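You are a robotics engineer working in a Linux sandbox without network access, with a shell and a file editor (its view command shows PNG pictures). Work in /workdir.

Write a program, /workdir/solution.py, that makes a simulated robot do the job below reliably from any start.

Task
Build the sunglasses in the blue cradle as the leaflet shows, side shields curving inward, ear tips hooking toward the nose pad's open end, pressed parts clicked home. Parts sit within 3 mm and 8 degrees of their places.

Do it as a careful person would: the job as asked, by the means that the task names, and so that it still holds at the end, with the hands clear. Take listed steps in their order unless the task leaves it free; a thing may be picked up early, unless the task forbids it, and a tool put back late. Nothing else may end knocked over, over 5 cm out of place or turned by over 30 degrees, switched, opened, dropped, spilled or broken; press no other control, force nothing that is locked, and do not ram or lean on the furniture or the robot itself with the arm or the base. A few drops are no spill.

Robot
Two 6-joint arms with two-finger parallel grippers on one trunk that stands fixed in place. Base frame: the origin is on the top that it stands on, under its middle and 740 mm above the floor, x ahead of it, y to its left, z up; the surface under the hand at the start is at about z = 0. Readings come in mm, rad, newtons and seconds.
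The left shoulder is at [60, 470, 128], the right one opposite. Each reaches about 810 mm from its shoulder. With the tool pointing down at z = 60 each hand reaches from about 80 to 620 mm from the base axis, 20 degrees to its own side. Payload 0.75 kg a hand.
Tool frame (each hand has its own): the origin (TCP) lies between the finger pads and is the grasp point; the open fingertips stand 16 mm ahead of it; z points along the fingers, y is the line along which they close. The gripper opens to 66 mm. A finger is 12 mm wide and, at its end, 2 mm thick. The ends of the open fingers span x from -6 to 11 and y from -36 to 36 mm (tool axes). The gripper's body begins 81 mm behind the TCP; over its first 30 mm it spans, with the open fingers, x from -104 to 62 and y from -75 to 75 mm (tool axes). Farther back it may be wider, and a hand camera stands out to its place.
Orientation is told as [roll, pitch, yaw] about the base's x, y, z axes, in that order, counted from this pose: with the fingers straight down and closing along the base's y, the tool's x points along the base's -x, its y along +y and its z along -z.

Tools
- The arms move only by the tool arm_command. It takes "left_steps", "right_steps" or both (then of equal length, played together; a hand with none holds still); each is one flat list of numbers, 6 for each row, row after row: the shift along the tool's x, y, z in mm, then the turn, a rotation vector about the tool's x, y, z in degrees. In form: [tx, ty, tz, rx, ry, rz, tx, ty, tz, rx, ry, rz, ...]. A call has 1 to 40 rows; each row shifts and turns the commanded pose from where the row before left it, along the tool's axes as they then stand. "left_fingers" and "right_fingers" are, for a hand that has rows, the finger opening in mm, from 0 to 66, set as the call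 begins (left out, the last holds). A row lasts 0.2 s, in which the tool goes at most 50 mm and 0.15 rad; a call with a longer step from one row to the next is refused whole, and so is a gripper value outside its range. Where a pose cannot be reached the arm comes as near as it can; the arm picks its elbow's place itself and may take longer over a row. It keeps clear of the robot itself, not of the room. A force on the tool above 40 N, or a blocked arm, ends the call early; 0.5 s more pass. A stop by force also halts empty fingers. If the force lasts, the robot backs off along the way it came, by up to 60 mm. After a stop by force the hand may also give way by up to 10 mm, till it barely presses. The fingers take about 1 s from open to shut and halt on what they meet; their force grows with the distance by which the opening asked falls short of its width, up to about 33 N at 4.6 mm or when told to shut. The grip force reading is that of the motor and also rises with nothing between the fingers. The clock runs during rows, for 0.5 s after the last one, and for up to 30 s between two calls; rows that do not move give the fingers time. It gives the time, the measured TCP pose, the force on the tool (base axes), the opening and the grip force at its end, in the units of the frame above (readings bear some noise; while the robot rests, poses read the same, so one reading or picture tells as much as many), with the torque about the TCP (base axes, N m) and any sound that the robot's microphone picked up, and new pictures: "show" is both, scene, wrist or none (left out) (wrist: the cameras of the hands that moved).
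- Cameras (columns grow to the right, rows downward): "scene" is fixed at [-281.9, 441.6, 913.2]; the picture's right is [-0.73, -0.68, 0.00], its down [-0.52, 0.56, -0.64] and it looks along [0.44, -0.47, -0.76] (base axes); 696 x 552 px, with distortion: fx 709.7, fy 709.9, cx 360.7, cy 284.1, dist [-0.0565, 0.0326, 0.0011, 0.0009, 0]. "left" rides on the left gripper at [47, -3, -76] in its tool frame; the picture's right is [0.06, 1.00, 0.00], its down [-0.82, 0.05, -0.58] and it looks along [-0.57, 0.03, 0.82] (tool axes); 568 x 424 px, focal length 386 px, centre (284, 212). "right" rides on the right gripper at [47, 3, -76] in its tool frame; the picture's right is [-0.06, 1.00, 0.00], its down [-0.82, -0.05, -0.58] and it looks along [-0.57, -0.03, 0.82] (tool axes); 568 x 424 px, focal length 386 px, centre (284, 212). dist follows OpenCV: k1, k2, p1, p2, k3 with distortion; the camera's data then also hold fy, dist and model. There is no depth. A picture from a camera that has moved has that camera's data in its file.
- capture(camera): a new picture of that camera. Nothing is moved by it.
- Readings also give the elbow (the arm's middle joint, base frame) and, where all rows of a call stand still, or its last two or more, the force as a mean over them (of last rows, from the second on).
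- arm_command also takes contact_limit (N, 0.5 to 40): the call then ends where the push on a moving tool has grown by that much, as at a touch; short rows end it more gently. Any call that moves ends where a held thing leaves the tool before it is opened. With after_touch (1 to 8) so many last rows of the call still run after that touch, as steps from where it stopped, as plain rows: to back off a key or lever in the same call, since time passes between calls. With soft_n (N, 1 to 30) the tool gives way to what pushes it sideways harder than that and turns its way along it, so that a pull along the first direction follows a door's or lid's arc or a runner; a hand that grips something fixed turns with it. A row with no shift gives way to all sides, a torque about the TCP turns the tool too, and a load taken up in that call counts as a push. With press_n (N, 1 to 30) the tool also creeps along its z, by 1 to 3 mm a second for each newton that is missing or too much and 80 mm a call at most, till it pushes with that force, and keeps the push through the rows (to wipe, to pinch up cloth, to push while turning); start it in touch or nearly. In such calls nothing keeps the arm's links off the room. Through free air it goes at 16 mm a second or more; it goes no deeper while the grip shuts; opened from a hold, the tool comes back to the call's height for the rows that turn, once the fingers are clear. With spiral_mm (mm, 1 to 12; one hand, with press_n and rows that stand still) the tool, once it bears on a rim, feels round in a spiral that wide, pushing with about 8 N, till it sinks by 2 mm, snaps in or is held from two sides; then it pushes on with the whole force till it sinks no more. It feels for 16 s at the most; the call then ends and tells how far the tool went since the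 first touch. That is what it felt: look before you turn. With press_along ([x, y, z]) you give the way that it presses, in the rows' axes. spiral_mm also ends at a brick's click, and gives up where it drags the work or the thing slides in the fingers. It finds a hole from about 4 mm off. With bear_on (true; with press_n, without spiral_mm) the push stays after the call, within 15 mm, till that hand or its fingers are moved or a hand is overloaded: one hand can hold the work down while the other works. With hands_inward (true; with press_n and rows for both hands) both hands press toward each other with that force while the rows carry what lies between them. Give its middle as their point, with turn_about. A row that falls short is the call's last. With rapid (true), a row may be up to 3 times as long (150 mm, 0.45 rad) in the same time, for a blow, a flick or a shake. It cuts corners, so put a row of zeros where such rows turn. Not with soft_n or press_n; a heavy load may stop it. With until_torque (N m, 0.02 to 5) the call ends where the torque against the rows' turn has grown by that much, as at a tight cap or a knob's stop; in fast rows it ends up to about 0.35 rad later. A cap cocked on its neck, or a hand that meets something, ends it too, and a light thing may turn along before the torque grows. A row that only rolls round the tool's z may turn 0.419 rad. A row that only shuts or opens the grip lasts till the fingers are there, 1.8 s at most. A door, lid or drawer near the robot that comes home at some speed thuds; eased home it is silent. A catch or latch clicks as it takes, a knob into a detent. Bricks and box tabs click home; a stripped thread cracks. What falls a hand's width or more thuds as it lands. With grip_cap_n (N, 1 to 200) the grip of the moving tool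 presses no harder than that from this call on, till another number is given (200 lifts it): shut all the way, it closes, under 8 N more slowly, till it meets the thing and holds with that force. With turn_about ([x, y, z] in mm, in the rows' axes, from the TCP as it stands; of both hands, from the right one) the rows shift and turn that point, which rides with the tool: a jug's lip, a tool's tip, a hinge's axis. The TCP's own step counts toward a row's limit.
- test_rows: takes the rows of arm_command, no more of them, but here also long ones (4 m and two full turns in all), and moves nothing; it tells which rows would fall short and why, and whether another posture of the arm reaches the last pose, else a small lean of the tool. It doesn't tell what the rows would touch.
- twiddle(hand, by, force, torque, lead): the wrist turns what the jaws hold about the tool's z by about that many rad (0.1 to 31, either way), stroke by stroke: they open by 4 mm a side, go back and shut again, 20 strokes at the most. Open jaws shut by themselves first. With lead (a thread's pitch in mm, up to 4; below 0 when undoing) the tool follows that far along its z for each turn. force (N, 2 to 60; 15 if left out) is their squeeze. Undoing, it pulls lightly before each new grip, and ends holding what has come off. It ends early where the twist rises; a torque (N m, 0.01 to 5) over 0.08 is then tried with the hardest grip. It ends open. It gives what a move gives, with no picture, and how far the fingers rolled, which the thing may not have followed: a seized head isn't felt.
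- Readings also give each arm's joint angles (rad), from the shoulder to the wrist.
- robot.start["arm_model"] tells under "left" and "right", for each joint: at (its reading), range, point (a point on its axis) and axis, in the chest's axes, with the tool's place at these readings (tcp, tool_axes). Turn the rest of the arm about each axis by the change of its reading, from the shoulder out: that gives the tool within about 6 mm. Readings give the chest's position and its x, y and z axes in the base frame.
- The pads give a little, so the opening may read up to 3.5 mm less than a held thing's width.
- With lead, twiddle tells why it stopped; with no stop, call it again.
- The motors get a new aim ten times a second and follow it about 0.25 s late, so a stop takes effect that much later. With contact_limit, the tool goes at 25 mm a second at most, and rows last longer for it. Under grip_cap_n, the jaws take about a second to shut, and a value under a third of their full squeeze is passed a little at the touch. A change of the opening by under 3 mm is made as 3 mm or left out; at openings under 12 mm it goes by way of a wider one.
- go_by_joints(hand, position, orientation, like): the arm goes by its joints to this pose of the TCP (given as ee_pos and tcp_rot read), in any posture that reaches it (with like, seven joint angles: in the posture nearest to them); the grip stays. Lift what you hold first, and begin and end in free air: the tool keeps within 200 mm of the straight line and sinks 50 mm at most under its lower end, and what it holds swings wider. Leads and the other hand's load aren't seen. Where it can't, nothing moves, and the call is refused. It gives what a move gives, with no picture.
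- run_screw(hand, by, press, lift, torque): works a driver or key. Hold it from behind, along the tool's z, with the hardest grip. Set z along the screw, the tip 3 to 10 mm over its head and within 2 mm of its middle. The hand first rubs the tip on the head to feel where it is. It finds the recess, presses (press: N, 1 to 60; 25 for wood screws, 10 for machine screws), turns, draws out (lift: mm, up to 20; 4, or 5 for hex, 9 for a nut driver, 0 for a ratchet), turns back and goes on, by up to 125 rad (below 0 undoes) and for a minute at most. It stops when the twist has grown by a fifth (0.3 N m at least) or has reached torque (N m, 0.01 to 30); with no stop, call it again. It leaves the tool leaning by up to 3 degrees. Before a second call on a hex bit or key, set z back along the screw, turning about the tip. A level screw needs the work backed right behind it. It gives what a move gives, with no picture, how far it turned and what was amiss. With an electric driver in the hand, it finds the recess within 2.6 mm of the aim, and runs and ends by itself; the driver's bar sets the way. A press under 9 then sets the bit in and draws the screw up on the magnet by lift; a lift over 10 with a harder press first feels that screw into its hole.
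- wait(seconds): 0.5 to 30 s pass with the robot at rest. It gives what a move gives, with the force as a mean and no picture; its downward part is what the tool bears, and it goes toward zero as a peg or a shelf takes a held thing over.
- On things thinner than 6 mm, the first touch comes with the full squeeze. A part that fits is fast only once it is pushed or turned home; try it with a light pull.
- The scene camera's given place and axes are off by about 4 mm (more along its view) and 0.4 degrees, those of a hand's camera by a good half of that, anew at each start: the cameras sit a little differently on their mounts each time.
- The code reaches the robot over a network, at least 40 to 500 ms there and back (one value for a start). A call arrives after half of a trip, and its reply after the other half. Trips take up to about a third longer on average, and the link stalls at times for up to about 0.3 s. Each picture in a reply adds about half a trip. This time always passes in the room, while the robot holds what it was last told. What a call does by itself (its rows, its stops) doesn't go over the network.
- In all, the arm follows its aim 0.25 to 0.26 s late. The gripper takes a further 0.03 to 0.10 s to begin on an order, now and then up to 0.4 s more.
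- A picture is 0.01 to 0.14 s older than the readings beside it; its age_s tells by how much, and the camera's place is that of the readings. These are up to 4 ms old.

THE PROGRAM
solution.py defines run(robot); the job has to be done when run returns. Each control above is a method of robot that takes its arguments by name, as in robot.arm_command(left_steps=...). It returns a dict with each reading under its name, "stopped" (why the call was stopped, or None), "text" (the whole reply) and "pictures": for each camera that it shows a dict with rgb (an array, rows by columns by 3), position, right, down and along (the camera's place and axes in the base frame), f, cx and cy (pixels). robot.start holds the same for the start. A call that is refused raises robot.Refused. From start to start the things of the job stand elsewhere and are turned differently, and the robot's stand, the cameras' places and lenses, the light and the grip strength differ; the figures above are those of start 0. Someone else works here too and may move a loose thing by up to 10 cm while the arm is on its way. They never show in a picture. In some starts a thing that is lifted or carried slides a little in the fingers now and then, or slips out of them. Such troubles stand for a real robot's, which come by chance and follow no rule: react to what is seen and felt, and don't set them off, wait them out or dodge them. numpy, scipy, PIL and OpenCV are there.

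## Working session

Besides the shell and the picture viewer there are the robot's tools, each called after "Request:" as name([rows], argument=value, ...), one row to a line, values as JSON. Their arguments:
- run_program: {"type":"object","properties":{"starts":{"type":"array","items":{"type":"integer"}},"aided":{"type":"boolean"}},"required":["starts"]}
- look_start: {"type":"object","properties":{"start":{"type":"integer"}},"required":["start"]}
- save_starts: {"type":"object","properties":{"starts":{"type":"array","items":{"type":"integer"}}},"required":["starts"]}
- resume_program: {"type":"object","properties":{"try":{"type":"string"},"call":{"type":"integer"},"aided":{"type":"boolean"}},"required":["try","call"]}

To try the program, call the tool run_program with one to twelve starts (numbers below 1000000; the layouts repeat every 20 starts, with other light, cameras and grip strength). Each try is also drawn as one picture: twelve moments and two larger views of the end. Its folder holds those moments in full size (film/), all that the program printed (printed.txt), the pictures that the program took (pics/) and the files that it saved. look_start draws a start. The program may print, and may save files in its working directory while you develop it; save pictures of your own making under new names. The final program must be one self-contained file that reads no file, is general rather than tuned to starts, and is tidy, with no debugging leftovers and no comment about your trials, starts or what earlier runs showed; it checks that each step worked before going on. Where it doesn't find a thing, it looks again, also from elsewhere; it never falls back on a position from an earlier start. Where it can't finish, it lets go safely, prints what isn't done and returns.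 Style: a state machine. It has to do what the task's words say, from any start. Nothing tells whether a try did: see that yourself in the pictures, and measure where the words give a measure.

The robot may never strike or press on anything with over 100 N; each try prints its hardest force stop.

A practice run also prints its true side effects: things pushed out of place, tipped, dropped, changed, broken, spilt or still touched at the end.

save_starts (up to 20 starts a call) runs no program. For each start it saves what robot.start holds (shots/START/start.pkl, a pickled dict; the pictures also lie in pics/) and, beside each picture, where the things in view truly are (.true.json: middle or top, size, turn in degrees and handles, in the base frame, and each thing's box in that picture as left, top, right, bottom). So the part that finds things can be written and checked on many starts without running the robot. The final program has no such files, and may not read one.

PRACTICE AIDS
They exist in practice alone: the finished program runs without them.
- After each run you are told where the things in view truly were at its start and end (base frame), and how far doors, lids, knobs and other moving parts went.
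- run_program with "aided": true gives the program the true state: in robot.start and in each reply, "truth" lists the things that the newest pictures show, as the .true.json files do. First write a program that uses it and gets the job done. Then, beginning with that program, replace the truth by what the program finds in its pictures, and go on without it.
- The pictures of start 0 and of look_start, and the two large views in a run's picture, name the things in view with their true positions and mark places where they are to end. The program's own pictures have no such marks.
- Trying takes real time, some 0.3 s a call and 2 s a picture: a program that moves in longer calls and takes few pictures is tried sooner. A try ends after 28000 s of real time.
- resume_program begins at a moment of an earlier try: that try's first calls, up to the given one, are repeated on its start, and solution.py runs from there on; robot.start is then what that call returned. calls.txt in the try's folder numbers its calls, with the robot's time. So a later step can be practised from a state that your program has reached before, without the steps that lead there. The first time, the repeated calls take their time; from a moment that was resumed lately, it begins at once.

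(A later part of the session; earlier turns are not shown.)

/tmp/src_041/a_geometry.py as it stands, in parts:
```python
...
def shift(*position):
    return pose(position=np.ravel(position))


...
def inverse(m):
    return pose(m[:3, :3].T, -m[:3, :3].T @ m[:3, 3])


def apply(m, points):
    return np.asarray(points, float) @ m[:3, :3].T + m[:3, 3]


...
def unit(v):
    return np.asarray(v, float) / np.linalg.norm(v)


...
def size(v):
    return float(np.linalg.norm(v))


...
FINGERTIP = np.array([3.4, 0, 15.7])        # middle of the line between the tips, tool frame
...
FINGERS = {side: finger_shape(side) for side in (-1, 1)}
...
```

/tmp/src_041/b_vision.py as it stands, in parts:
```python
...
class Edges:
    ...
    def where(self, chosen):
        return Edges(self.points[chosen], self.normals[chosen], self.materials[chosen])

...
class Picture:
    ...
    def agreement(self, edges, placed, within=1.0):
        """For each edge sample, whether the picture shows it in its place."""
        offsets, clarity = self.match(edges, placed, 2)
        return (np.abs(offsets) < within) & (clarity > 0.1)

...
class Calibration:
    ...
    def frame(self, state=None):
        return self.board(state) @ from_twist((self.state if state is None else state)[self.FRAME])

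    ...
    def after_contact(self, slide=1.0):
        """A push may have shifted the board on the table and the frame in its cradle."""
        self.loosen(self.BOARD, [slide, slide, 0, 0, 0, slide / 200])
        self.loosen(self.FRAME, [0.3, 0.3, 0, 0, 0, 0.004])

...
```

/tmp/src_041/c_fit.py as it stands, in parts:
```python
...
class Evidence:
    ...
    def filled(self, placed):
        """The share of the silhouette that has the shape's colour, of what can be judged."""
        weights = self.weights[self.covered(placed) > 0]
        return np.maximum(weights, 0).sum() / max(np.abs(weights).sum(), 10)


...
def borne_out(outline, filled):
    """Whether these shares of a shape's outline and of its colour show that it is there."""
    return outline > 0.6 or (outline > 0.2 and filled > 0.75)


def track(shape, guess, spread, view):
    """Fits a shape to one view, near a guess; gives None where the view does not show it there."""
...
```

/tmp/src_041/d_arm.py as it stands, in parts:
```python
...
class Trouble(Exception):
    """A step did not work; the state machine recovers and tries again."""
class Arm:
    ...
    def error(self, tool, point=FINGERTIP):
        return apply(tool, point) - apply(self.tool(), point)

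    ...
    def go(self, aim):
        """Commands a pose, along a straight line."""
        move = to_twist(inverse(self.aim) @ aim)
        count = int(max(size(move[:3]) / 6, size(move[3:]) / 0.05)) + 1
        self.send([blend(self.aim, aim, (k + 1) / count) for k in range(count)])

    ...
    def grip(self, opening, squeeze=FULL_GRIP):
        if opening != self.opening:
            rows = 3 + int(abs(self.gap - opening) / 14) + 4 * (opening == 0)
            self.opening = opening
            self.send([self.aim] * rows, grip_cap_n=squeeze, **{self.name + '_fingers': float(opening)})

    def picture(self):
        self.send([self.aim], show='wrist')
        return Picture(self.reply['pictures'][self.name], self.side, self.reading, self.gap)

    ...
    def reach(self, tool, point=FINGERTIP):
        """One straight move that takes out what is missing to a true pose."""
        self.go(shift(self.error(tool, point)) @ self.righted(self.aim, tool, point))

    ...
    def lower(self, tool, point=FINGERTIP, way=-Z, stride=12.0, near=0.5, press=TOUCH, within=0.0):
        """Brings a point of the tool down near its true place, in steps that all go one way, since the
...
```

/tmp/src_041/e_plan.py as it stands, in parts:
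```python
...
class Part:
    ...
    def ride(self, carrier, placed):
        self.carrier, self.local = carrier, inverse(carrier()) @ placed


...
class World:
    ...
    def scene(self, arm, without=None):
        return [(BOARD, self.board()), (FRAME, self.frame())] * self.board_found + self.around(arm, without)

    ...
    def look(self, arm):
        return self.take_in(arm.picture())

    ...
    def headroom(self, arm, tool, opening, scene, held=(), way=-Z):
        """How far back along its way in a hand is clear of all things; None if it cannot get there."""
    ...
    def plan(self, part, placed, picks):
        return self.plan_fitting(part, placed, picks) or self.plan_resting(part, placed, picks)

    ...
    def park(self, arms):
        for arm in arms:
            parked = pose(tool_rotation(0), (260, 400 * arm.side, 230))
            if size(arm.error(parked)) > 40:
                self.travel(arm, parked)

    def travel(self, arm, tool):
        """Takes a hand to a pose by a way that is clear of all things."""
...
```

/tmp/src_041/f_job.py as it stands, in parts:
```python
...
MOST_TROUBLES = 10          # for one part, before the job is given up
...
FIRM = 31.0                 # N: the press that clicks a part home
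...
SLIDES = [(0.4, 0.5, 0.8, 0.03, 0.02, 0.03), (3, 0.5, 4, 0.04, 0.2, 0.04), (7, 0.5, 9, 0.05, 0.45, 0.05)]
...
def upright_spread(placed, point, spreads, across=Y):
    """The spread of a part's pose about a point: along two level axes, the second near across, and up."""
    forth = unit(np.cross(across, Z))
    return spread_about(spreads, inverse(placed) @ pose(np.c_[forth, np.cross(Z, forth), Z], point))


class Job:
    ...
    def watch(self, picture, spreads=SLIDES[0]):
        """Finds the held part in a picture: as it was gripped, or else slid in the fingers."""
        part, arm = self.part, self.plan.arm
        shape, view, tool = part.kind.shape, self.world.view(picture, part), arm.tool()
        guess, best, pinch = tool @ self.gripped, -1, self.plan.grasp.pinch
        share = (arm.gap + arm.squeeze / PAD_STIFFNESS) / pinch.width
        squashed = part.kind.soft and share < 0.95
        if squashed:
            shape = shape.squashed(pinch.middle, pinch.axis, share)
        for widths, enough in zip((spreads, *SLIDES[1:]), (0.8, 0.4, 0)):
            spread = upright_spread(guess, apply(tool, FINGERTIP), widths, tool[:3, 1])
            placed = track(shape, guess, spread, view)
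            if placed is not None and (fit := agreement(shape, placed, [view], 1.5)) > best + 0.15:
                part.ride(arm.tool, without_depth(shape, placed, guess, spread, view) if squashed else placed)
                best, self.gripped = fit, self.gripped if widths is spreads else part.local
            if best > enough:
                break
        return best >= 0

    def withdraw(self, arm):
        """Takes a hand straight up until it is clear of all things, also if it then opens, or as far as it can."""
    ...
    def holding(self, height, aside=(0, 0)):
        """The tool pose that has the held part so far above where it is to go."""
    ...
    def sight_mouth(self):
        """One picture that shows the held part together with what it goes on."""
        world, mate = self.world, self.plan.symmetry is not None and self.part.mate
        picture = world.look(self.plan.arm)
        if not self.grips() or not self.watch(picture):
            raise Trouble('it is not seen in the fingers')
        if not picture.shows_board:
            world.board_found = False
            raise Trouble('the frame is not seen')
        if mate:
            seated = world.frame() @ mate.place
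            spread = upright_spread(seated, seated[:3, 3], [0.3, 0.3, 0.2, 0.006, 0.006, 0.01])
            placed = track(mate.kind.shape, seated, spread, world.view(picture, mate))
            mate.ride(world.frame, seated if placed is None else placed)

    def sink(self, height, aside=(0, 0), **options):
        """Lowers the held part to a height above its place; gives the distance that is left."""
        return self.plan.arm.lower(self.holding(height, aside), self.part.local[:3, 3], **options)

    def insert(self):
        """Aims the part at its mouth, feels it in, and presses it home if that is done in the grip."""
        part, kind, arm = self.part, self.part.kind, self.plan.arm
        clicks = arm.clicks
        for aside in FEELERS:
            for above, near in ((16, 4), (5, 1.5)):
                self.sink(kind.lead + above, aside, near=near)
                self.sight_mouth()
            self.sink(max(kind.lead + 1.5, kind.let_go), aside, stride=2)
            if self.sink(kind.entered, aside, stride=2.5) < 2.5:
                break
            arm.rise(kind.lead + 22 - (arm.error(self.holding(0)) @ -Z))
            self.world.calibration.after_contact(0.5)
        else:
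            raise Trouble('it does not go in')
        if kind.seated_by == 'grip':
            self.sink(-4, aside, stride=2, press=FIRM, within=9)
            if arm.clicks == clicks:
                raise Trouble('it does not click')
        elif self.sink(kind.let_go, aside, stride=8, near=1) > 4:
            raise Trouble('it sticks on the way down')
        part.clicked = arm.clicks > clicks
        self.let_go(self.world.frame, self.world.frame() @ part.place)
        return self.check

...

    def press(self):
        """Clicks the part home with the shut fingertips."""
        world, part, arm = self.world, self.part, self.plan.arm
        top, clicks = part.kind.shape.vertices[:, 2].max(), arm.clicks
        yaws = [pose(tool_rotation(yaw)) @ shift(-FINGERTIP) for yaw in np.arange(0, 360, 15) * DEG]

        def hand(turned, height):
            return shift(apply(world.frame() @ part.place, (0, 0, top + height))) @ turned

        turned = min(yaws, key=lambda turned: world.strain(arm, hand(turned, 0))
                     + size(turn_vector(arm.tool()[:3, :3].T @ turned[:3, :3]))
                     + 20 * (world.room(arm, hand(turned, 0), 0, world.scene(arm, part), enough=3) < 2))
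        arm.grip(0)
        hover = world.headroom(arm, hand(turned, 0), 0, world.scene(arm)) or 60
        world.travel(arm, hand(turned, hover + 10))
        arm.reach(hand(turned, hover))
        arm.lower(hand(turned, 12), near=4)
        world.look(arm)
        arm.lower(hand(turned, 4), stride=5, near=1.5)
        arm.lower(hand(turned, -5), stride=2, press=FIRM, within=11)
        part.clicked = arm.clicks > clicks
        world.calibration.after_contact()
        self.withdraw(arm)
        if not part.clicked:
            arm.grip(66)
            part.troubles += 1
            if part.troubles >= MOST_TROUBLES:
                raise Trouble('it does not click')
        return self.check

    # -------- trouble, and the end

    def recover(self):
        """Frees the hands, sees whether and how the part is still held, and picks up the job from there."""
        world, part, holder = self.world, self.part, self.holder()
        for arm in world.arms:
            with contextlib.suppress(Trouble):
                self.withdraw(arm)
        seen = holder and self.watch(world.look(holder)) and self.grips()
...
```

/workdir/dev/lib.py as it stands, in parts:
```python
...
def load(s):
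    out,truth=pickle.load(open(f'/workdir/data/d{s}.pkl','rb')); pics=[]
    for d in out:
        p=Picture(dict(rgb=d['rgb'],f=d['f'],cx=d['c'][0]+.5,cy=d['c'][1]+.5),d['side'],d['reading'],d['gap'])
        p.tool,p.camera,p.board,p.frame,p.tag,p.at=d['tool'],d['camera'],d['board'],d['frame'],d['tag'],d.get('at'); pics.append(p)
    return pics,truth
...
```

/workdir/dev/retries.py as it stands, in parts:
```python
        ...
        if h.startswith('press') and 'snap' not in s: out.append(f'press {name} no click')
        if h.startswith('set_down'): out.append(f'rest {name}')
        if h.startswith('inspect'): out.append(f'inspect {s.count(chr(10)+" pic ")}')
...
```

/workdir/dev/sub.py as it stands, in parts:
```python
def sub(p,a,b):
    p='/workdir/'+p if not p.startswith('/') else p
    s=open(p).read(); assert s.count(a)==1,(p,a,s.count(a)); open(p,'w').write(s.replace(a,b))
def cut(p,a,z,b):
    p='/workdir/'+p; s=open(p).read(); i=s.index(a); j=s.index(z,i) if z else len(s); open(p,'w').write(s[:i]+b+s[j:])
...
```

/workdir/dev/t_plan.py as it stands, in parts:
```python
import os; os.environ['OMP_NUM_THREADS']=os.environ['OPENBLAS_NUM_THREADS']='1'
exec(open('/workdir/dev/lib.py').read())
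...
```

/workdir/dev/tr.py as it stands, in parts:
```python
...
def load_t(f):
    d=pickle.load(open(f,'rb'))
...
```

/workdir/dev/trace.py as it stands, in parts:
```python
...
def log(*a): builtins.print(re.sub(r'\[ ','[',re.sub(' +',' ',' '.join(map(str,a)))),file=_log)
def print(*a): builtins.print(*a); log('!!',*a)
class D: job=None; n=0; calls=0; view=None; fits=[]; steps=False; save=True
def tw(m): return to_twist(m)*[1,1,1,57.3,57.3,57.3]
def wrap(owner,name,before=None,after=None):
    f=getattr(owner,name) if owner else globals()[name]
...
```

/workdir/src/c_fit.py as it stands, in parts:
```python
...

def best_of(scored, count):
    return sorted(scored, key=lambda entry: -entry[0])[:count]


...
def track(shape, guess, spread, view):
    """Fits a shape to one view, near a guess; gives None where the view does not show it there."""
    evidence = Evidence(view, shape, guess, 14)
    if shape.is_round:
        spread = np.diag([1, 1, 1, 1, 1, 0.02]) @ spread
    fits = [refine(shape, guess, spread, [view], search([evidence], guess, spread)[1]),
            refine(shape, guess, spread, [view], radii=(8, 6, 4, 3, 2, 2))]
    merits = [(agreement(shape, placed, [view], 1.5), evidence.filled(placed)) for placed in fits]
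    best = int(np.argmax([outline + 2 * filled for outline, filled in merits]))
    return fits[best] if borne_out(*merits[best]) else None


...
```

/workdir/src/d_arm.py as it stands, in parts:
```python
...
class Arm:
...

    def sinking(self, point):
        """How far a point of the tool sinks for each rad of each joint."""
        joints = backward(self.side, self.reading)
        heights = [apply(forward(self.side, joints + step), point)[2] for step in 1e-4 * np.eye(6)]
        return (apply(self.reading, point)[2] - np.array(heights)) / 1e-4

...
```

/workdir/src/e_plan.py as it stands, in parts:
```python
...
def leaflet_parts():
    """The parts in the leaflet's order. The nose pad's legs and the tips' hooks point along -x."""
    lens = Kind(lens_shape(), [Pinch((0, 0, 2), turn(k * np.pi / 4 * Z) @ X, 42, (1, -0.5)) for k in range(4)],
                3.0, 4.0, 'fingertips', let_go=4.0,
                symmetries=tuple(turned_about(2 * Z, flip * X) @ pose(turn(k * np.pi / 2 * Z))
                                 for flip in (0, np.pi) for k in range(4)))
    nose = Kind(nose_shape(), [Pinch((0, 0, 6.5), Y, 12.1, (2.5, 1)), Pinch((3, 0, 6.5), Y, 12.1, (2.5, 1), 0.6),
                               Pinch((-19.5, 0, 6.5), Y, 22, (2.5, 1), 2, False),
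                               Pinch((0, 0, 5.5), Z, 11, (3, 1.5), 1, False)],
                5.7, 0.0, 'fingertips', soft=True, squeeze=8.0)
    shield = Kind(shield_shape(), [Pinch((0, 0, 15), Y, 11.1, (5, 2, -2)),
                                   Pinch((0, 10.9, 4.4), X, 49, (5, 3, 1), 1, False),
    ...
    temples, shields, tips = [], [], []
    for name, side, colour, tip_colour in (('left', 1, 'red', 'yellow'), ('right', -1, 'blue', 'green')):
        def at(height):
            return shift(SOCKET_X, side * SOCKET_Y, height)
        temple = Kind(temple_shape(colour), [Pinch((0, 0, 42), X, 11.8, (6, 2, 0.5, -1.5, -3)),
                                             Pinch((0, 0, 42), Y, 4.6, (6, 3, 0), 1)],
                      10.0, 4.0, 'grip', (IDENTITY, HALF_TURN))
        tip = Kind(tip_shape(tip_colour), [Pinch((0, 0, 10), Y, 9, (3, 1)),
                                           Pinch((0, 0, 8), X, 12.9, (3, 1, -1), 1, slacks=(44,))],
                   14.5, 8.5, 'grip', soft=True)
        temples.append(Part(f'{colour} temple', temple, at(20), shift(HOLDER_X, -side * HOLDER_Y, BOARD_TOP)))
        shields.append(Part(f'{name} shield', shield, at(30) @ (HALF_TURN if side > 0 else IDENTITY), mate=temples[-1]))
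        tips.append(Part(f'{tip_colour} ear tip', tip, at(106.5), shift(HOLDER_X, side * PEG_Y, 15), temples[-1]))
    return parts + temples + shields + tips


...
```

```bash
cd /workdir; awk '/== pick \[red temple/{p=1} /== choose \[red/{p=0} p' runs/042_start138/log.txt | cut -c1-230 | head -70; echo ------; awk '/== insert \[green/{p=1} /== choose \[green/{p=0} p' runs/042_start147/log.txt | cut -c1-230
```

```text
== pick [red temple] t=412 call=263 cpu=49 wall=18:33:58
 grip 27.8 -> 28.1
 travel right to [231. -110. 161.] err [1. 2.9 8. ]
 lower left 2.1 err [-1.53 -2.02] rot [-0.05 0.06 0.16] n 0 F [-0.3 -0.5 2.5] gap 28.1
 pic 51 R True [(0, 0.97, 470)] board [194.88 23.2 ] 0.5 frame [0.14 0.63 -0.08]
 track red moved [0.44 -0.99 -0.1 ] [-3.36 -0.98 -0.56] at [36.31 -139.54 8.69] out 0.65/0.82 filled 1.00
 lower left 2.6 err [0.16 0.07] rot [0.11 0.11 -0.18] n 9 F [0.4 0.7 4.7] gap 28.1
 pic 52 R True [(0, 0.92, 345)] board [194.99 23.15] 0.5 frame [0.15 0.66 -0.08]
 track red moved [-0.71 2.4 0.65] [2.54 0.33 -0. ] at [35.34 -134.93 9.24] out 0.81/0.87 filled 1.00
 lower left -1.0 err [0.26 1.93] rot [0.21 -0.25 0.28] n 7 F [-3.3 -5.3 1.3] gap 28.1
 grip 0 -> 10.9
== lift [red temple] t=439 call=285 cpu=50 wall=18:34:29
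 pic 53 R True [(0, 0.89, 204)] board [195.08 23.12] 0.5 frame [0.15 0.66 -0.07]
 track red moved [0.1 0.21 1.41] [3.3 -0.95 0.28] at [35.99 -131.25 9.9 ] out 0.70/0.84 filled 1.00
 rise 50 n 6 worst [1.05 1.78] gap 10.9
 pic 54 R True [(0, 0.81, 190)] board [194.99 23.45] 0.5 frame [0.16 0.67 0. ]
 track red moved [-0. -0.24 0.14] [-1.42 0.36 -1.18] at [34.72 -131.5 63.07] out 0.52/0.71 filled 1.00
 track red moved [-0.16 -1.31 0.1 ] [-3.12 0.57 -0.43] at [34.32 -134.04 63.03] out 0.71/0.77 filled 1.00
== carry [red temple] t=447 call=293 cpu=52 wall=18:34:44
 travel right to [198. 90. 120.] err [1.5 3.6 11.8]
== insert [red temple] t=452 call=295 cpu=52 wall=18:34:49
 lower left -7.0 err [-0.36 0.41] rot [0.61 -0.16 -0.21] n 2 F [3.9 16.9 2.2] gap 10.9
 pic 55 R True [(0, 0.92, 138)] board [194.81 23.28] 0.5 frame [0.19 0.62 -0.03]
 track red moved [0.08 -0.3 0.29] [0.73 0.04 -0.09] at [5.02 67.58 40.08] out 0.67/0.71 filled 0.99
 track red moved [-0.17 -1.57 -0.02] [-3.37 0.62 0.16] at [4.21 62.71 39.81] out 0.69/0.76 filled 1.00
 lower left 0.7 err [-0.4 -0.42] rot [-0.43 0.13 0.37] n 5 F [1.1 4. 4.4] gap 10.9
 pic 56 R True [(0, 0.87, 141)] board [194.84 23.26] 0.5 frame [0.17 0.6 -0.02]
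 track red moved [-0.03 -0.68 -0.25] [-1.5 0.49 -0.81] at [3.69 64.17 34.82] out 0.59/0.72 filled 1.00
 track red moved [-0.14 -1.38 -0.19] [-2.91 0.72 -0.5 ] at [3.36 62.24 34.93] out 0.68/0.82 filled 0.99
 lower left -0.5 err [0.78 2.56] rot [2.19 -0.49 1.13] n 1 F [-3.9 -16.1 1.7] gap 10.9
 steps 0.8,2.6,0.5/2
 lower left 6.2 err [0.21 -2.09] rot [1.09 -0.33 0.67] n 8 F [1.4 5.2 7.5] gap 10.9
 steps 0.4,1.5,-6.9/3 -0.1,-0.8,-6.5/4 -0.6,-2.2,-6.3/10 -0.3,-3.2,-6.2/13 -0.6,-3.1,-6.1/15 0.1,-2.0,-6.2/9 0.2,-2.1,-6.2/13 0.2,-2.1,-6.2/8
 rise 22 n 5 worst [0.56 1.83] gap 10.9
 lower left -9.1 err [1.25 -0.18] rot [1.6 -0.32 0.62] n 1 F [7.1 27.4 1.5] gap 10.9
 pic 57 R True [(0, 0.88, 138)] board [194.44 23.36] 0.6 frame [0.19 -0.47 -0.09]
 track red moved [0.14 0.61 -0.14] [-2.88 0.15 -2.14] at [4.27 67.18 37.43] out 0.57/0.68 filled 1.00
 track red moved [-0.13 -0.44 -0.26] [-7.65 0.7 -1.31] at [3.44 61.95 37.71] out 0.70/0.82 filled 1.00
 lower left 0.8 err [0.34 1.33] rot [0.22 -0.02 0.07] n 4 F [5.2 24.5 0.2] gap 10.9
 pic 58 R True [(0, 0.96, 137)] board [194.42 23.28] 0.6 frame [0.18 -0.48 -0.11]
 track red moved [0.08 0.89 -0.41] [-3.05 0.12 -1.91] at [4.29 65.07 35.51] out 0.58/0.66 filled 1.00
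 track red moved [-0.11 -0.22 -0.4 ] [-7.67 0.53 -1.36] at [3.63 59.9 35.71] out 0.71/0.80 filled 1.00
 lower left -0.8 err [-0.44 -0.26] rot [-0.13 0.07 -0.24] n 3 F [6.1 23.1 2.3] gap 10.9
 steps 0.1,0.4,-4.3/-0 -0.5,-1.7,-3.7/2 -0.4,-0.3,0.8/2
 lower left 6.7 err [0.02 0.01] rot [-2.57 0.71 0.21] n 15 F [-2. -7.1 7.2] gap 10.9
 steps -0.5,-0.3,-6.6/3 -0.5,-0.3,-6.6/4 -0.5,-0.4,-6.6/6 -0.5,0.1,-6.6/7 -0.6,0.0,-6.7/1 -0.7,-0.7,-6.7/7 -0.8,-0.9,-6.6/11 -0.8,-1.0,-6.7/13 -0.5,-0.1,-6.7/6 -0.6,-2.8,-6.5/16 -0.6,-3.0,-6.6/16 -0.8,-2.9,-6.7/15 -0.7,-2.3,-6.8/1
 rise 21 n 5 worst [0.8 2.83] gap 10.9
 lower left 4.0 err [-0.79 -0.32] rot [-0.24 0.04 -0.1 ] n 2 F [-3.9 -12.4 -0.2] gap 10.9
 pic 59 R True [(0, 0.86, 146)] board [194.58 23.48] 0.5 frame [-0.28 -0.59 -0.09]
 track red moved [0.05 0.5 0.07] [-2.42 -0.09 -1.29] at [4.48 66.45 50.48] out 0.61/0.69 filled 0.99
 track red moved [-0.19 -0.74 0.2 ] [-7.98 0.39 -0.37] at [3.72 60.33 50.78] out 0.68/0.75 filled 1.00
 lower left -0.3 err [0.66 0.2 ] rot [-0.25 0.24 -0.21] n 3 F [-2.3 -9.9 0. ] gap 10.9
 pic 60 R True [(0, 0.94, 143)] board [194.58 23.35] 0.5 frame [-0.27 -0.57 -0.11]
 track red moved [0.06 0.75 0.51] [-2.84 -0.07 -1.09] at [2.75 65.67 34.63] out 0.59/0.67 filled 0.99
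 track red moved [-0.19 -0.54 0.31] [-7.27 0.45 0.15] at [1.99 60.5 34.6 ] out 0.67/0.76 filled 1.00
 lower left -0.1 err [0.53 -0.39] rot [0.12 0.25 -0.44] n 4 F [1. 5.2 6.1] gap 10.9
 steps 0.7,0.4,-1.7/0 0.6,0.1,-1.6/2 0.3,-0.8,-1.7/5 0.5,-0.4,0.1/6
 lower left 7.2 err [0.3 0.25] rot [0.06 0.15 -0.63] n 6 F [3.2 13.5 9.7] gap 10.9
 steps 0.0,-1.4,-7.3/10 -0.1,-1.5,-7.3/8 -0.1,-1.5,-7.3/14 0.1,-0.3,-7.2/7 0.0,-0.3,-7.2/12 0.3,0.2,-7.2/10
 rise 21 n 4 worst [1.01 1.59] gap 10.9
 lower left 1.8 err [-0.21 -1.4 ] rot [-0.17 0.28 -0.17] n 2 F [2.4 10.1 3.8] gap 10.9
 pic 61 R True [(0, 0.86, 144)] board [194.46 23.49] 0.6 frame [-0.25 -0.6 -0.11]
 track red moved [0.11 0.55 0.04] [-2.37 0.03 -1.66] at [4.33 67.91 47.29] out 0.51/0.63 filled 1.00
 track red moved [-0.2 -0.7 0.14] [-8.19 0.67 -0.44] at [3.35 61.54 47.6 ] out 0.62/0.71 filled 1.00
 lower left -0.5 err [0.14 0.72] rot [0.03 0.27 0.08] n 5 F [-4. -19.3 -1.4] gap 10.9
 pic 62 R True [(0, 0.91, 141)] board [194.48 23.42] 0.6 frame [-0.25 -0.56 -0.12]
 track red moved [0.04 0.85 -0.23] [-2.7 0.03 -0.86] at [3.58 66.19 34.17] out 0.58/0.63 filled 0.99
 track red moved [-0.16 -0.43 0.19] [-7.37 0.52 -0.45] at [2.88 60.81 34.77] out 0.70/0.79 filled 1.00
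 lower left -2.3 err [-0.61 -0.45] rot [4.64 -0.31 -1.1 ] n 4 F [1.9 8.9 4.1] gap 10.9
 steps -0.4,0.4,-1.2/-3 -0.4,-0.7,-0.8/-3 -0.8,-1.3,-0.6/4 -0.6,-0.4,2.3/4
------
== insert [green ear tip] t=866 call=601 cpu=55 wall=18:44:51
 lower left 1.3 err [0.1 -2.81] rot [0.06 -0.06 -0.27] n 1 F [2.5 9.6 4.1] gap 8.0
 pic 84 R True [(0, 0.99, 340)] board [191.95 71.13] 0.5 frame [-0.12 0.44 -0.46]
 track green moved [-0.61 0.16 -0.48] [-0.48 -2.38 -1.08] at [3.34 -63.42 137.76] out 0.96/0.98 filled 1.00
 track blue moved [-0.1 -0.43 -0.02] [0.09 -0.02 -0.74] at [3.93 -66.36 19.98] out 0.94/1.00 filled 0.99
 lower left 0.1 err [1.03 -0.63] rot [0.48 0.09 -0.59] n 1 F [4.1 15.3 3.1] gap 8.0
 pic 85 R True [(0, 0.98, 325)] board [191.94 71.07] 0.5 frame [-0.13 0.57 -0.45]
 track green moved [-0.62 0.15 -0.5 ] [-0.45 -2.38 -0.99] at [2.89 -65.83 125.92] out 0.96/0.98 filled 1.00
 track blue moved [-0.02 -0.44 0.01] [0.19 -0.01 0. ] at [3.98 -66.27 20.01] out 1.00/1.00 filled 1.00
 lower left 0.1 err [0.32 -0.06] rot [0.33 0.2 -0.59] n 3 F [3.8 16.1 3.4] gap 8.0
 steps 1.0,-0.6,-2.6/4 0.9,-0.2,-1.5/4 0.3,-0.1,-0.1/3
 lower left 5.5 err [-0.56 2.42] rot [-0.61 0.53 -0.77] n 10 F [-3.4 -12.7 0.9] gap 8.0
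 steps -1.2,-0.1,-6.2/2 -1.1,-0.3,-5.3/6 -1.2,-0.7,-5.3/9 -1.1,-0.5,-5.2/8 -1.0,0.2,-5.4/5 -1.3,-1.1,-5.1/11 -1.4,0.0,-5.1/12 -0.6,1.9,-5.1/8 -0.7,1.9,-5.1/13 -0.6,2.4,-5.5/1
 rise 22 n 4 worst [0.44 0.48] gap 8.0
 lower left -0.9 err [-0.1 -0.67] rot [-0.08 0.23 -0.09] n 3 F [-4.5 -14. -4.4] gap 8.0
 pic 86 R True [(0, 0.98, 337)] board [192.01 70.72] 0.5 frame [-0.39 -0.19 -0.42]
 track green moved [-0.63 0.14 -0.47] [-0.45 -2.44 -0.93] at [4.79 -64.75 136.39] out 0.94/0.96 filled 1.00
 track blue moved [-0.1 -0.48 -0.01] [0.06 -0.02 -0.35] at [3.92 -66.43 19.99] out 0.94/0.98 filled 0.98
 lower left 0.2 err [0.3 0.18] rot [0.24 0.12 -0.17] n 2 F [1.7 10. 3.7] gap 8.0
 pic 87 R True [(0, 0.99, 325)] board [192.02 70.63] 0.5 frame [-0.41 -0.21 -0.43]
 track green moved [-0.62 0.13 -0.49] [-0.45 -2.47 -0.9 ] at [4.41 -66.6 125.88] out 0.96/0.96 filled 1.00
 track blue moved [-0.04 -0.44 0. ] [0.05 -0.01 -0.04] at [3.96 -66.39 20. ] out 1.00/1.00 filled 0.99
 lower left -0.3 err [0.26 -0.16] rot [0.18 0.14 -0.44] n 3 F [2.1 8. 4. ] gap 8.0
 steps 0.1,-0.4,-2.3/5 -0.1,-0.5,-1.8/4 0.3,-0.2,0.3/4
 lower left 0.1 err [0.25 -0.39] rot [-0.04 0.26 -0.55] n 5 F [3.2 10.7 7.1] gap 8.0
 steps 0.1,0.3,-4.6/3 0.4,0.2,-2.3/6 0.3,-0.1,-2.1/5 0.3,-0.3,-1.3/6 0.2,-0.4,-0.1/7
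 reply ['heard: snap']
 lower left 3.0 err [-0.04 -0.56] rot [-0.44 0.09 -0.7 ] n 9 F [2.2 12.4 10.6] gap 8.0
 steps 0.3,-0.5,-12.3/8 0.4,0.3,-8.9/9 0.4,-0.2,-8.8/8 0.6,-0.6,-8.3/6 0.5,-0.2,-7.8/13 0.4,0.6,-7.2/8 0.5,1.0,-5.6/10 0.4,0.8,-2.6/15 -0.0,-0.6,-3.0/11
 grip 33 -> 33.0
 rise 70 n 7 worst [0.97 1.37] gap 33.0
== check [green ear tip] t=922 call=654 cpu=58 wall=18:47:03
 pic 88 R True [(0, 0.98, 351)] board [192.18 70.44] 0.6 frame [-0.11 -0.35 0.56]
 track green moved [-1.21 -0.08 -0.74] [0.55 -0.45 -0.58] at [2.98 -65.91 105.83] out 0.98/1.00 filled 1.00
```

```bash
cd /workdir; python3 - <<'EOF'
import cv2,numpy as np
d='runs/042_start138/'
names=['o051_1red','o052_1red','o053_1red','o054_1red','o054_2red','o057_1red','o057_2red']
ims=[]
for n in names:
    im=cv2.imread(d+n+'.jpg')[:, 440:700]; im=np.ascontiguousarray(im); cv2.putText(im,n,(3,14),0,.5,(0,255,255),1); ims.append(im)
cv2.imwrite('/tmp/m.png',np.hstack(ims))
EOF
cat dev/tr.py
```

```text
exec(open('/workdir/dev/lib.py').read())
_parts=leaflet_parts()
def shape_of(k):
    if k in (-1,1): return FINGERS[k]
    if k in globals(): return globals()[k]
    if k=='mat': return WALL
    return next(p.kind.shape for p in _parts if p.kind.shape.material==k)
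def load_t(f):
    d=pickle.load(open(f,'rb'))
    p=Picture(dict(rgb=d['rgb'],f=d['f'],cx=d['c'][0]+.5,cy=d['c'][1]+.5),d['side'],None,d['gap'])
    return shape_of(d['shape']),d['guess'],d['spread'],View(p,d['camera'],[(shape_of(k),m) for k,m in d['others']]),d['result']
```

View /tmp/m.png

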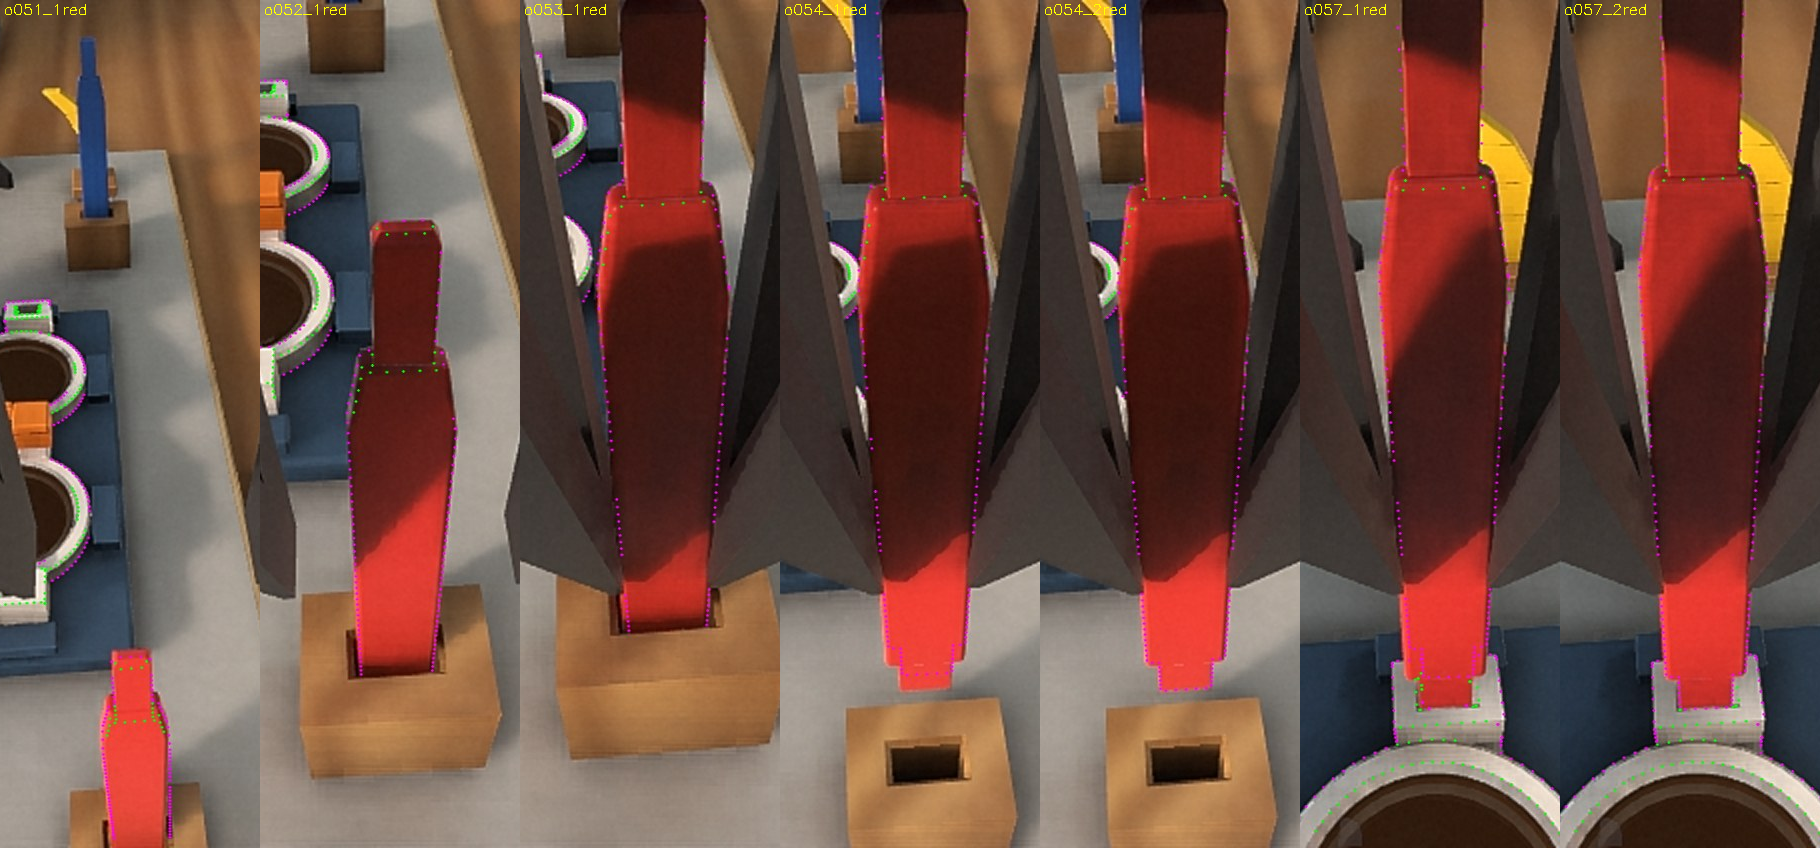

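```bash
cd /workdir; cat > dev/t_hand.py <<'EOF'
import os; os.environ['OMP_NUM_THREADS']=os.environ['OPENBLAS_NUM_THREADS']='1'
exec(open('/workdir/dev/tr.py').read()); import re
cv2.setNumThreads(1)
def balanced(shape,placed,view):
    edges,seen=view.edges(shape,placed); edges=edges.where(edges.outline)
    ok=view.picture.agreement(edges,seen,1.5); w=edges.normals**2
    return (ok@w)/np.maximum(w.sum(0),4)
out=[]
for d in sorted(glob.glob('/workdir/runs/037_*')+glob.glob('/workdir/runs/042_*'))[int(sys.argv[1])::2]:
    for s in re.split(r'^== ',open(d+'/log.txt').read(),flags=re.M):
        if not s.startswith(('lift','insert','set_down')) or 'lens' in s.split('\n')[0]: continue
        for k,n in enumerate(re.findall(r'^ pic (\d+)',s,flags=re.M)):
            if (s.startswith('lift') and k==0) or (s.startswith('insert') and k%2==0): continue
            f=f'{d}/t{int(n):03d}_1.pkl'
            if not os.path.exists(f): continue
            shape,guess,spread,view,res=load_t(f)
            tool=[m for sh,m in view.others if sh is FINGERS[1]][-1]@shift(0,-view.picture.gap/2,0)
            row=[]
            for w in SLIDES:
                P=res if w is SLIDES[0] else track(shape,guess,upright_spread(guess,apply(tool,FINGERTIP),w,tool[:3,1]),view)
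                row.append(None if P is None else (P,agreement(shape,P,[view],1.5),balanced(shape,P,view)))
            out.append((f[14:],shape.material,s[:6],row))
pickle.dump(out,open(f'/tmp/hand{sys.argv[1]}.pkl','wb'))
EOF
time (timeout 560 python3 dev/t_hand.py 0 & timeout 560 python3 dev/t_hand.py 1; wait)
cat > dev/t_hand2.py <<'EOF'
import pickle,numpy as np
np.set_printoptions(precision=2,suppress=True)
R=pickle.load(open('/tmp/hand0.pkl','rb'))+pickle.load(open('/tmp/hand1.pkl','rb')); print(len(R))
for m in sorted({r[1] for r in R}):
    a=np.array([[r[3][0][1],*r[3][0][2]] for r in R if r[1]==m and r[3][0]]); print(m,len(a),'pct 5/25/50',np.percentile(a,[5,25,50],axis=0).T.ravel())
for f,m,st,row in R:
    if row[0] is None or any(r and (r[2].mean()>row[0][2].mean()+0.09 or r[1]>row[0][1]+.12) for r in row[1:]):
        print(f[:-6],m,st,' | '.join('None' if r is None else f'{r[1]:.2f} {r[2]} d {np.linalg.norm((r[0]-row[0][0])[:2,3]) if row[0] else 0:.1f}' for r in row))
EOF
python3 dev/t_hand2.py
```

```text
352
black 116 pct 5/25/50 [0.74 0.86 0.91 0.7  0.79 0.87 0.84 0.98 1.  ]
blue 46 pct 5/25/50 [0.59 0.64 0.71 0.58 0.65 0.72 0.19 0.56 0.72]
green 43 pct 5/25/50 [0.8  0.89 0.95 0.76 0.88 0.94 0.9  0.98 0.99]
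orange 53 pct 5/25/50 [0.13 0.21 0.34 0.03 0.08 0.19 0.14 0.54 0.72]
red 49 pct 5/25/50 [0.66 0.75 0.83 0.66 0.76 0.83 0.24 0.65 0.81]
yellow 44 pct 5/25/50 [0.63 0.77 0.83 0.7  0.87 0.93 0.15 0.43 0.48]
037_start120/t038 orange lift [ 0.12 [0.13 0.09] d 0.0 | 0.58 [0.73 0.27] d 3.3 | 0.57 [0.72 0.26] d 3.2
037_start120/t077 yellow insert 0.78 [0.92 0.47] d 0.0 | 0.91 [0.89 0.93] d 0.5 | 0.88 [0.91 0.81] d 0.3
037_start122/t038 orange lift [ 0.27 [0.12 0.54] d 0.0 | 0.74 [0.78 0.67] d 2.0 | 0.71 [0.86 0.45] d 1.0
037_start124/t038 orange lift [ 0.21 [0.07 0.55] d 0.0 | 0.65 [0.69 0.56] d 1.3 | 0.65 [0.68 0.58] d 1.5
037_start127/t042 orange lift [ 0.33 [0.06 0.82] d 0.0 | 0.67 [0.71 0.56] d 1.3 | 0.64 [0.68 0.58] d 4.4
037_start127/t044 orange insert 0.88 [0.89 0.84] d 0.0 | 1.00 [1. 1.] d 0.4 | 1.00 [1. 1.] d 0.5
037_start129/t038 orange lift [ 0.15 [0.19 0.09] d 0.0 | 0.57 [0.76 0.26] d 2.5 | 0.69 [0.75 0.52] d 3.2
037_start136/t040 orange lift [ 0.26 [0.14 0.55] d 0.0 | 0.51 [0.63 0.22] d 2.1 | 0.49 [0.53 0.37] d 1.3
037_start136/t058 blue insert 0.74 [0.77 0.42] d 0.0 | 0.75 [0.75 0.87] d 1.8 | 0.79 [0.77 0.98] d 1.6
042_start103/t038 orange lift [ 0.41 [0.25 0.77] d 0.0 | 0.57 [0.67 0.35] d 6.2 | 0.72 [0.91 0.29] d 6.2
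042_start103/t077 yellow insert 0.83 [1.   0.47] d 0.0 | 0.90 [0.94 0.8 ] d 0.5 | 0.83 [1.   0.47] d 0.2
042_start125/t038 orange lift [ 0.14 [0.1  0.38] d 0.0 | 0.69 [0.71 0.61] d 0.5 | 0.66 [0.67 0.6 ] d 0.5
042_start125/t039 orange set_do 0.10 [0.05 0.4 ] d 0.0 | 0.68 [0.69 0.65] d 0.6 | 0.70 [0.95 0.2 ] d 6.9
042_start125/t045 orange lift [ 0.26 [0.06 0.8 ] d 0.0 | 0.73 [0.71 0.79] d 0.7 | 0.71 [0.72 0.69] d 0.7
042_start125/t061 blue lift [ 0.61 [0.6  0.64] d 0.0 | 0.68 [0.66 0.86] d 0.4 | 0.67 [0.65 0.86] d 0.5
042_start125/t063 blue insert 0.68 [0.73 0.15] d 0.0 | 0.75 [0.74 0.89] d 1.2 | 0.75 [0.73 0.89] d 1.2
042_start131/t038 orange lift [ 0.34 [0.18 0.72] d 0.0 | 0.63 [0.61 0.69] d 1.1 | 0.70 [0.7  0.72] d 0.8
042_start131/t049 red insert 0.67 [0.66 0.8 ] d 0.0 | 0.84 [0.84 0.81] d 2.9 | 0.75 [0.74 0.88] d 3.4
042_start133/t038 orange lift [ 0.27 [0.08 0.77] d 0.0 | 0.56 [0.43 0.81] d 0.6 | 0.58 [0.54 0.65] d 1.0
042_start147/t038 orange lift [ 0.17 [0.03 0.53] d 0.0 | 0.60 [0.63 0.53] d 2.2 | 0.57 [0.64 0.42] d 1.0
042_start147/t047 red lift [ 0.72 [0.78 0.2 ] d 0.0 | 0.78 [0.78 0.75] d 1.6 | 0.78 [0.78 0.75] d 1.7
042_start147/t055 blue lift [ 0.61 [0.6  0.71] d 0.0 | 0.67 [0.62 0.96] d 0.1 | 0.65 [0.62 0.88] d 0.1
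037_start121/t040 orange lift [ 0.18 [0.03 0.54] d 0.0 | 0.76 [0.87 0.53] d 2.6 | 0.75 [0.87 0.49] d 3.3
037_start121/t051 red insert 0.93 [0.95 0.73] d 0.0 | 0.92 [0.91 0.98] d 0.0 | 0.91 [0.9  0.98] d 0.0
037_start121/t059 blue insert 0.66 [0.68 0.33] d 0.0 | 0.70 [0.72 0.55] d 0.2 | 0.69 [0.69 0.64] d 0.3
037_start123/t039 orange lift [ 0.29 [0.1  0.62] d 0.0 | 0.49 [0.57 0.36] d 1.8 | 0.76 [0.86 0.55] d 8.0
037_start123/t085 yellow insert 0.81 [1.   0.41] d 0.0 | 0.89 [0.94 0.77] d 0.4 | 0.93 [1.   0.77] d 0.4
037_start125/t038 orange lift [ 0.12 [0.08 0.29] d 0.0 | 0.65 [0.64 0.68] d 0.4 | 0.63 [0.62 0.68] d 0.4
037_start125/t039 orange set_do 0.14 [0.09 0.31] d 0.0 | 0.76 [0.77 0.72] d 1.3 | 0.72 [0.89 0.22] d 9.3
037_start125/t045 orange lift [ 0.29 [0.09 0.8 ] d 0.0 | 0.77 [0.78 0.75] d 1.0 | 0.75 [0.75 0.74] d 1.0
037_start128/t038 orange lift [ None | 0.42 [0.46 0.33] d 0.0 | None
037_start128/t039 orange set_do 0.38 [0.08 0.81] d 0.0 | 0.75 [0.6  0.96] d 7.3 | 0.86 [0.8  0.97] d 9.4
037_start128/t045 orange lift [ 0.31 [0.1  0.63] d 0.0 | 0.84 [0.77 0.96] d 3.1 | 0.83 [0.82 0.85] d 8.7
037_start128/t056 red insert 0.84 [0.88 0.35] d 0.0 | 0.84 [0.84 0.72] d 0.2 | 0.84 [0.84 0.87] d 1.3
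037_start128/t061 blue lift [ 0.55 [0.59 0.05] d 0.0 | 0.59 [0.57 0.86] d 1.4 | 0.57 [0.56 0.74] d 1.6
037_start128/t063 blue insert 0.62 [0.66 0.07] d 0.0 | 0.71 [0.71 0.75] d 1.5 | 0.71 [0.7  0.86] d 1.5
037_start130/t038 orange lift [ 0.17 [0.04 0.49] d 0.0 | 0.60 [0.7 0.4] d 4.2 | 0.57 [0.68 0.32] d 4.7
037_start137/t038 orange lift [ 0.14 [0.03 0.58] d 0.0 | 0.66 [0.79 0.26] d 1.3 | 0.62 [0.79 0.13] d 3.7
037_start137/t039 orange set_do 0.21 [0.07 0.65] d 0.0 | 0.70 [0.85 0.21] d 0.7 | 0.75 [0.9  0.26] d 2.8
037_start137/t058 orange lift [ 0.16 [0.03 0.47] d 0.0 | 0.60 [0.78 0.23] d 3.5 | 0.67 [0.8  0.31] d 4.6
042_start109/t038 orange lift [ 0.16 [0.18 0.1 ] d 0.0 | 0.63 [0.66 0.53] d 2.0 | 0.58 [0.63 0.46] d 2.5
042_start122/t038 orange lift [ 0.22 [0.06 0.57] d 0.0 | 0.62 [0.7  0.47] d 2.2 | 0.79 [0.87 0.66] d 2.0
042_start122/t054 blue lift [ 0.78 [0.78 0.67] d 0.0 | 0.81 [0.8  0.88] d 0.4 | 0.82 [0.81 0.88] d 0.4
042_start122/t082 yellow lift [ 0.70 [0.82 0.02] d 0.0 | 0.69 [0.73 0.57] d 0.4 | 0.75 [0.82 0.41] d 0.5
042_start126/t038 orange lift [ 0.23 [0.05 0.62] d 0.0 | 0.73 [0.82 0.46] d 6.4 | 0.53 [0.44 0.78] d 0.9
042_start126/t056 blue insert 0.60 [0.61 0.48] d 0.0 | 0.69 [0.67 0.87] d 1.6 | 0.69 [0.67 0.87] d 1.6
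042_start126/t096 yellow lift [ 0.82 [0.97 0.43] d 0.0 | 0.91 [0.94 0.86] d 0.1 | 0.91 [0.94 0.86] d 0.1
042_start138/t045 orange lift [ 0.31 [0.22 0.52] d 0.0 | 0.73 [0.82 0.49] d 1.4 | 0.69 [0.79 0.43] d 1.6
042_start138/t054 red lift [ 0.71 [0.75 0.19] d 0.0 | 0.77 [0.78 0.75] d 2.6 | 0.76 [0.75 0.86] d 2.6
042_start138/t056 red insert 0.72 [0.75 0.3 ] d 0.0 | 0.82 [0.8  0.98] d 2.0 | 0.82 [0.8  0.98] d 2.0
042_start138/t058 red insert 0.66 [0.68 0.41] d 0.0 | 0.80 [0.81 0.75] d 5.2 | 0.80 [0.81 0.75] d 5.2
042_start138/t060 red insert 0.67 [0.68 0.52] d 0.0 | 0.76 [0.76 0.75] d 5.2 | 0.74 [0.74 0.75] d 5.2
042_start138/t062 red insert 0.63 [0.64 0.51] d 0.0 | 0.79 [0.8  0.75] d 5.4 | 0.81 [0.8  0.85] d 5.1
042_start157/t038 orange lift [ 0.18 [0.19 0.17] d 0.0 | 0.61 [0.89 0.43] d 10.6 | 0.62 [0.83 0.47] d 15.1
042_start157/t049 red insert 0.83 [0.89 0.09] d 0.0 | 0.86 [0.87 0.76] d 2.1 | 0.85 [0.86 0.76] d 2.2
real	1m41.295s
user	3m1.438s
sys	0m1.016s
```

```bash
cd /workdir; cat dev/sub.py; PYTHONPATH=dev python3 - <<'EOF'
from sub import *
sub(C,'''def best_of(scored, count):''','''def even_agreement(shape, placed, view):
    """The same for one view, with the few edges that run one way counting as much as the many that
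    run the other: only the end of a long part shows how far it has slid."""
    edges, seen = view.edges(shape, placed)
    edges = edges.where(edges.outline)
    weights = edges.normals ** 2
    return np.mean(view.picture.agreement(edges, seen, 1.5) @ weights / np.maximum(weights.sum(0), 4))


def best_of(scored, count):''')
sub(C,'''    merits = [(agreement(shape, placed, [view], 1.5), evidence.filled(placed)) for placed in fits]
    best = int(np.argmax([outline + 2 * filled for outline, filled in merits]))
    return fits[best] if borne_out(*merits[best]) else None
''','''    best = max(fits, key=lambda placed: even_agreement(shape, placed, view) + 2 * evidence.filled(placed))
    return best if borne_out(agreement(shape, best, [view], 1.5), evidence.filled(best)) else None
''')
sub(F,"(fit := agreement(shape, placed, [view], 1.5)) > best + 0.15","(fit := even_agreement(shape, placed, view)) > best + 0.12")
sub(E,"42, (1, -0.5)) for k in range(4)],\n                3.0, 4.0, 'fingertips', let_go=4.0,","42, (0, -1)) for k in range(4)],\n                3.0, 5.0, 'fingertips', let_go=5.0,")
sub(E,"slacks=(44,))","slacks=(44, 16, 11, 7, 5))")
sub(F,"        if not picture.shows_board:\n            world.board_found = False\n            raise Trouble('the frame is not seen')\n        if mate:",
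"        if fitting and not picture.shows_board:\n            world.board_found = False\n            raise Trouble('the frame is not seen')\n        if fitting and mate:")
sub(F,"world, mate = self.world, self.plan.symmetry is not None and self.part.mate","world, mate, fitting = self.world, self.part.mate, self.plan.symmetry is not None")
sub(D,'''    def sinking(self, point):''','''    def centre(self, tool, point):
        """Takes out what is missing sideways, in a few small moves."""
        for _ in range(4):
            aside = self.error(tool, point) * (1, 1, 0)
            if size(aside) < 0.6:
                break
            self.go(shift(0.7 * aside) @ self.aim)

    def sinking(self, point):''')
sub(F,'''            self.sink(max(kind.lead + 1.5, kind.let_go), aside, stride=2)
''','''            self.sink(max(kind.lead + 1.5, kind.let_go), aside, stride=2)
            arm.centre(self.holding(kind.lead, aside), part.local[:3, 3])
''')
cut(F,"    def press(self):","    # -------- trouble, and the end",'''    def poise(self, point, way=(0, 0, 0)):
        """Brings shut fingertips just above a point of the part, turned so that they can go on along a way.
        Gives the arm, and a function for its tool's pose at a height above the point."""
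        world = self.world
        own, (arm, turned) = apply(inverse(world.frame()), point), world.plan_touch(self.part, point, way)
        if not arm:
            raise Trouble('the fingertips cannot get at it')

        def hand(height):
            return shift(apply(world.frame(), own) + height * Z) @ turned

        world.park(other for other in world.arms if other is not arm)
        arm.grip(0)
        hover = world.headroom(arm, hand(0), 0, world.scene(arm)) or 60
        world.travel(arm, hand(hover + 10))
        arm.reach(hand(hover))
        arm.lower(hand(12), near=4)
        world.look(arm)
        arm.lower(hand(4), stride=5, near=1.5)
        self.arm = arm
        return arm, hand

    def press(self):
        """Clicks the part home with the shut fingertips."""
        world, part = self.world, self.part
        arm, hand = self.poise(apply(world.frame() @ part.place, part.kind.shape.vertices[:, 2].max() * Z))
        clicks = arm.clicks
        arm.lower(hand(-5), stride=2, press=FIRM, within=11)
        part.clicked = arm.clicks > clicks
        world.calibration.after_contact()
        self.withdraw(arm)
        if not part.clicked:
            arm.grip(66)
            part.troubles += 1
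            if part.troubles >= MOST_TROUBLES:
                raise Trouble('it does not click')
        return self.check

    def drag(self):
        """Lays the shut fingertips on a part that cannot be gripped, and draws it home or into the open."""
        world, part = self.world, self.part
        homeward = world.way_home(part)
        way = world.way_out(part) if homeward is None else homeward + np.sign(homeward) * (1, 1, 0)
        arm, hand = self.poise(top_of(part.kind.shape, part.placed), way)
        arm.lower(hand(-4), stride=2)
        arm.go(shift(0, 0, -1.5) @ arm.aim)
        for _ in range(12):
            left = arm.error(shift(way) @ hand(0)) * (1, 1, 0)
            if left @ way < 0.7 * size(way):
                break
            arm.go(shift(min(size(left), 4) * unit(left)) @ arm.aim)
        world.calibration.after_contact()
        part.ride(world.board, shift(way) @ part.placed if homeward is None else world.frame() @ part.place)
        part.troubles += homeward is not None
        self.withdraw(arm)
        arm.grip(66)
        return self.review if homeward is None else self.check

''')
EOF
grep -n "self.plan.arm" src/f_job.py | wc -l
```

```text
def sub(p,a,b):
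    p='/workdir/'+p if not p.startswith('/') else p
    s=open(p).read(); assert s.count(a)==1,(p,a,s.count(a)); open(p,'w').write(s.replace(a,b))
def cut(p,a,z,b):
    p='/workdir/'+p; s=open(p).read(); i=s.index(a); j=s.index(z,i) if z else len(s); open(p,'w').write(s[:i]+b+s[j:])
A,B,C,D,E,F=('src/'+n+'.py' for n in 'a_geometry b_vision c_fit d_arm e_plan f_job'.split())
13
```

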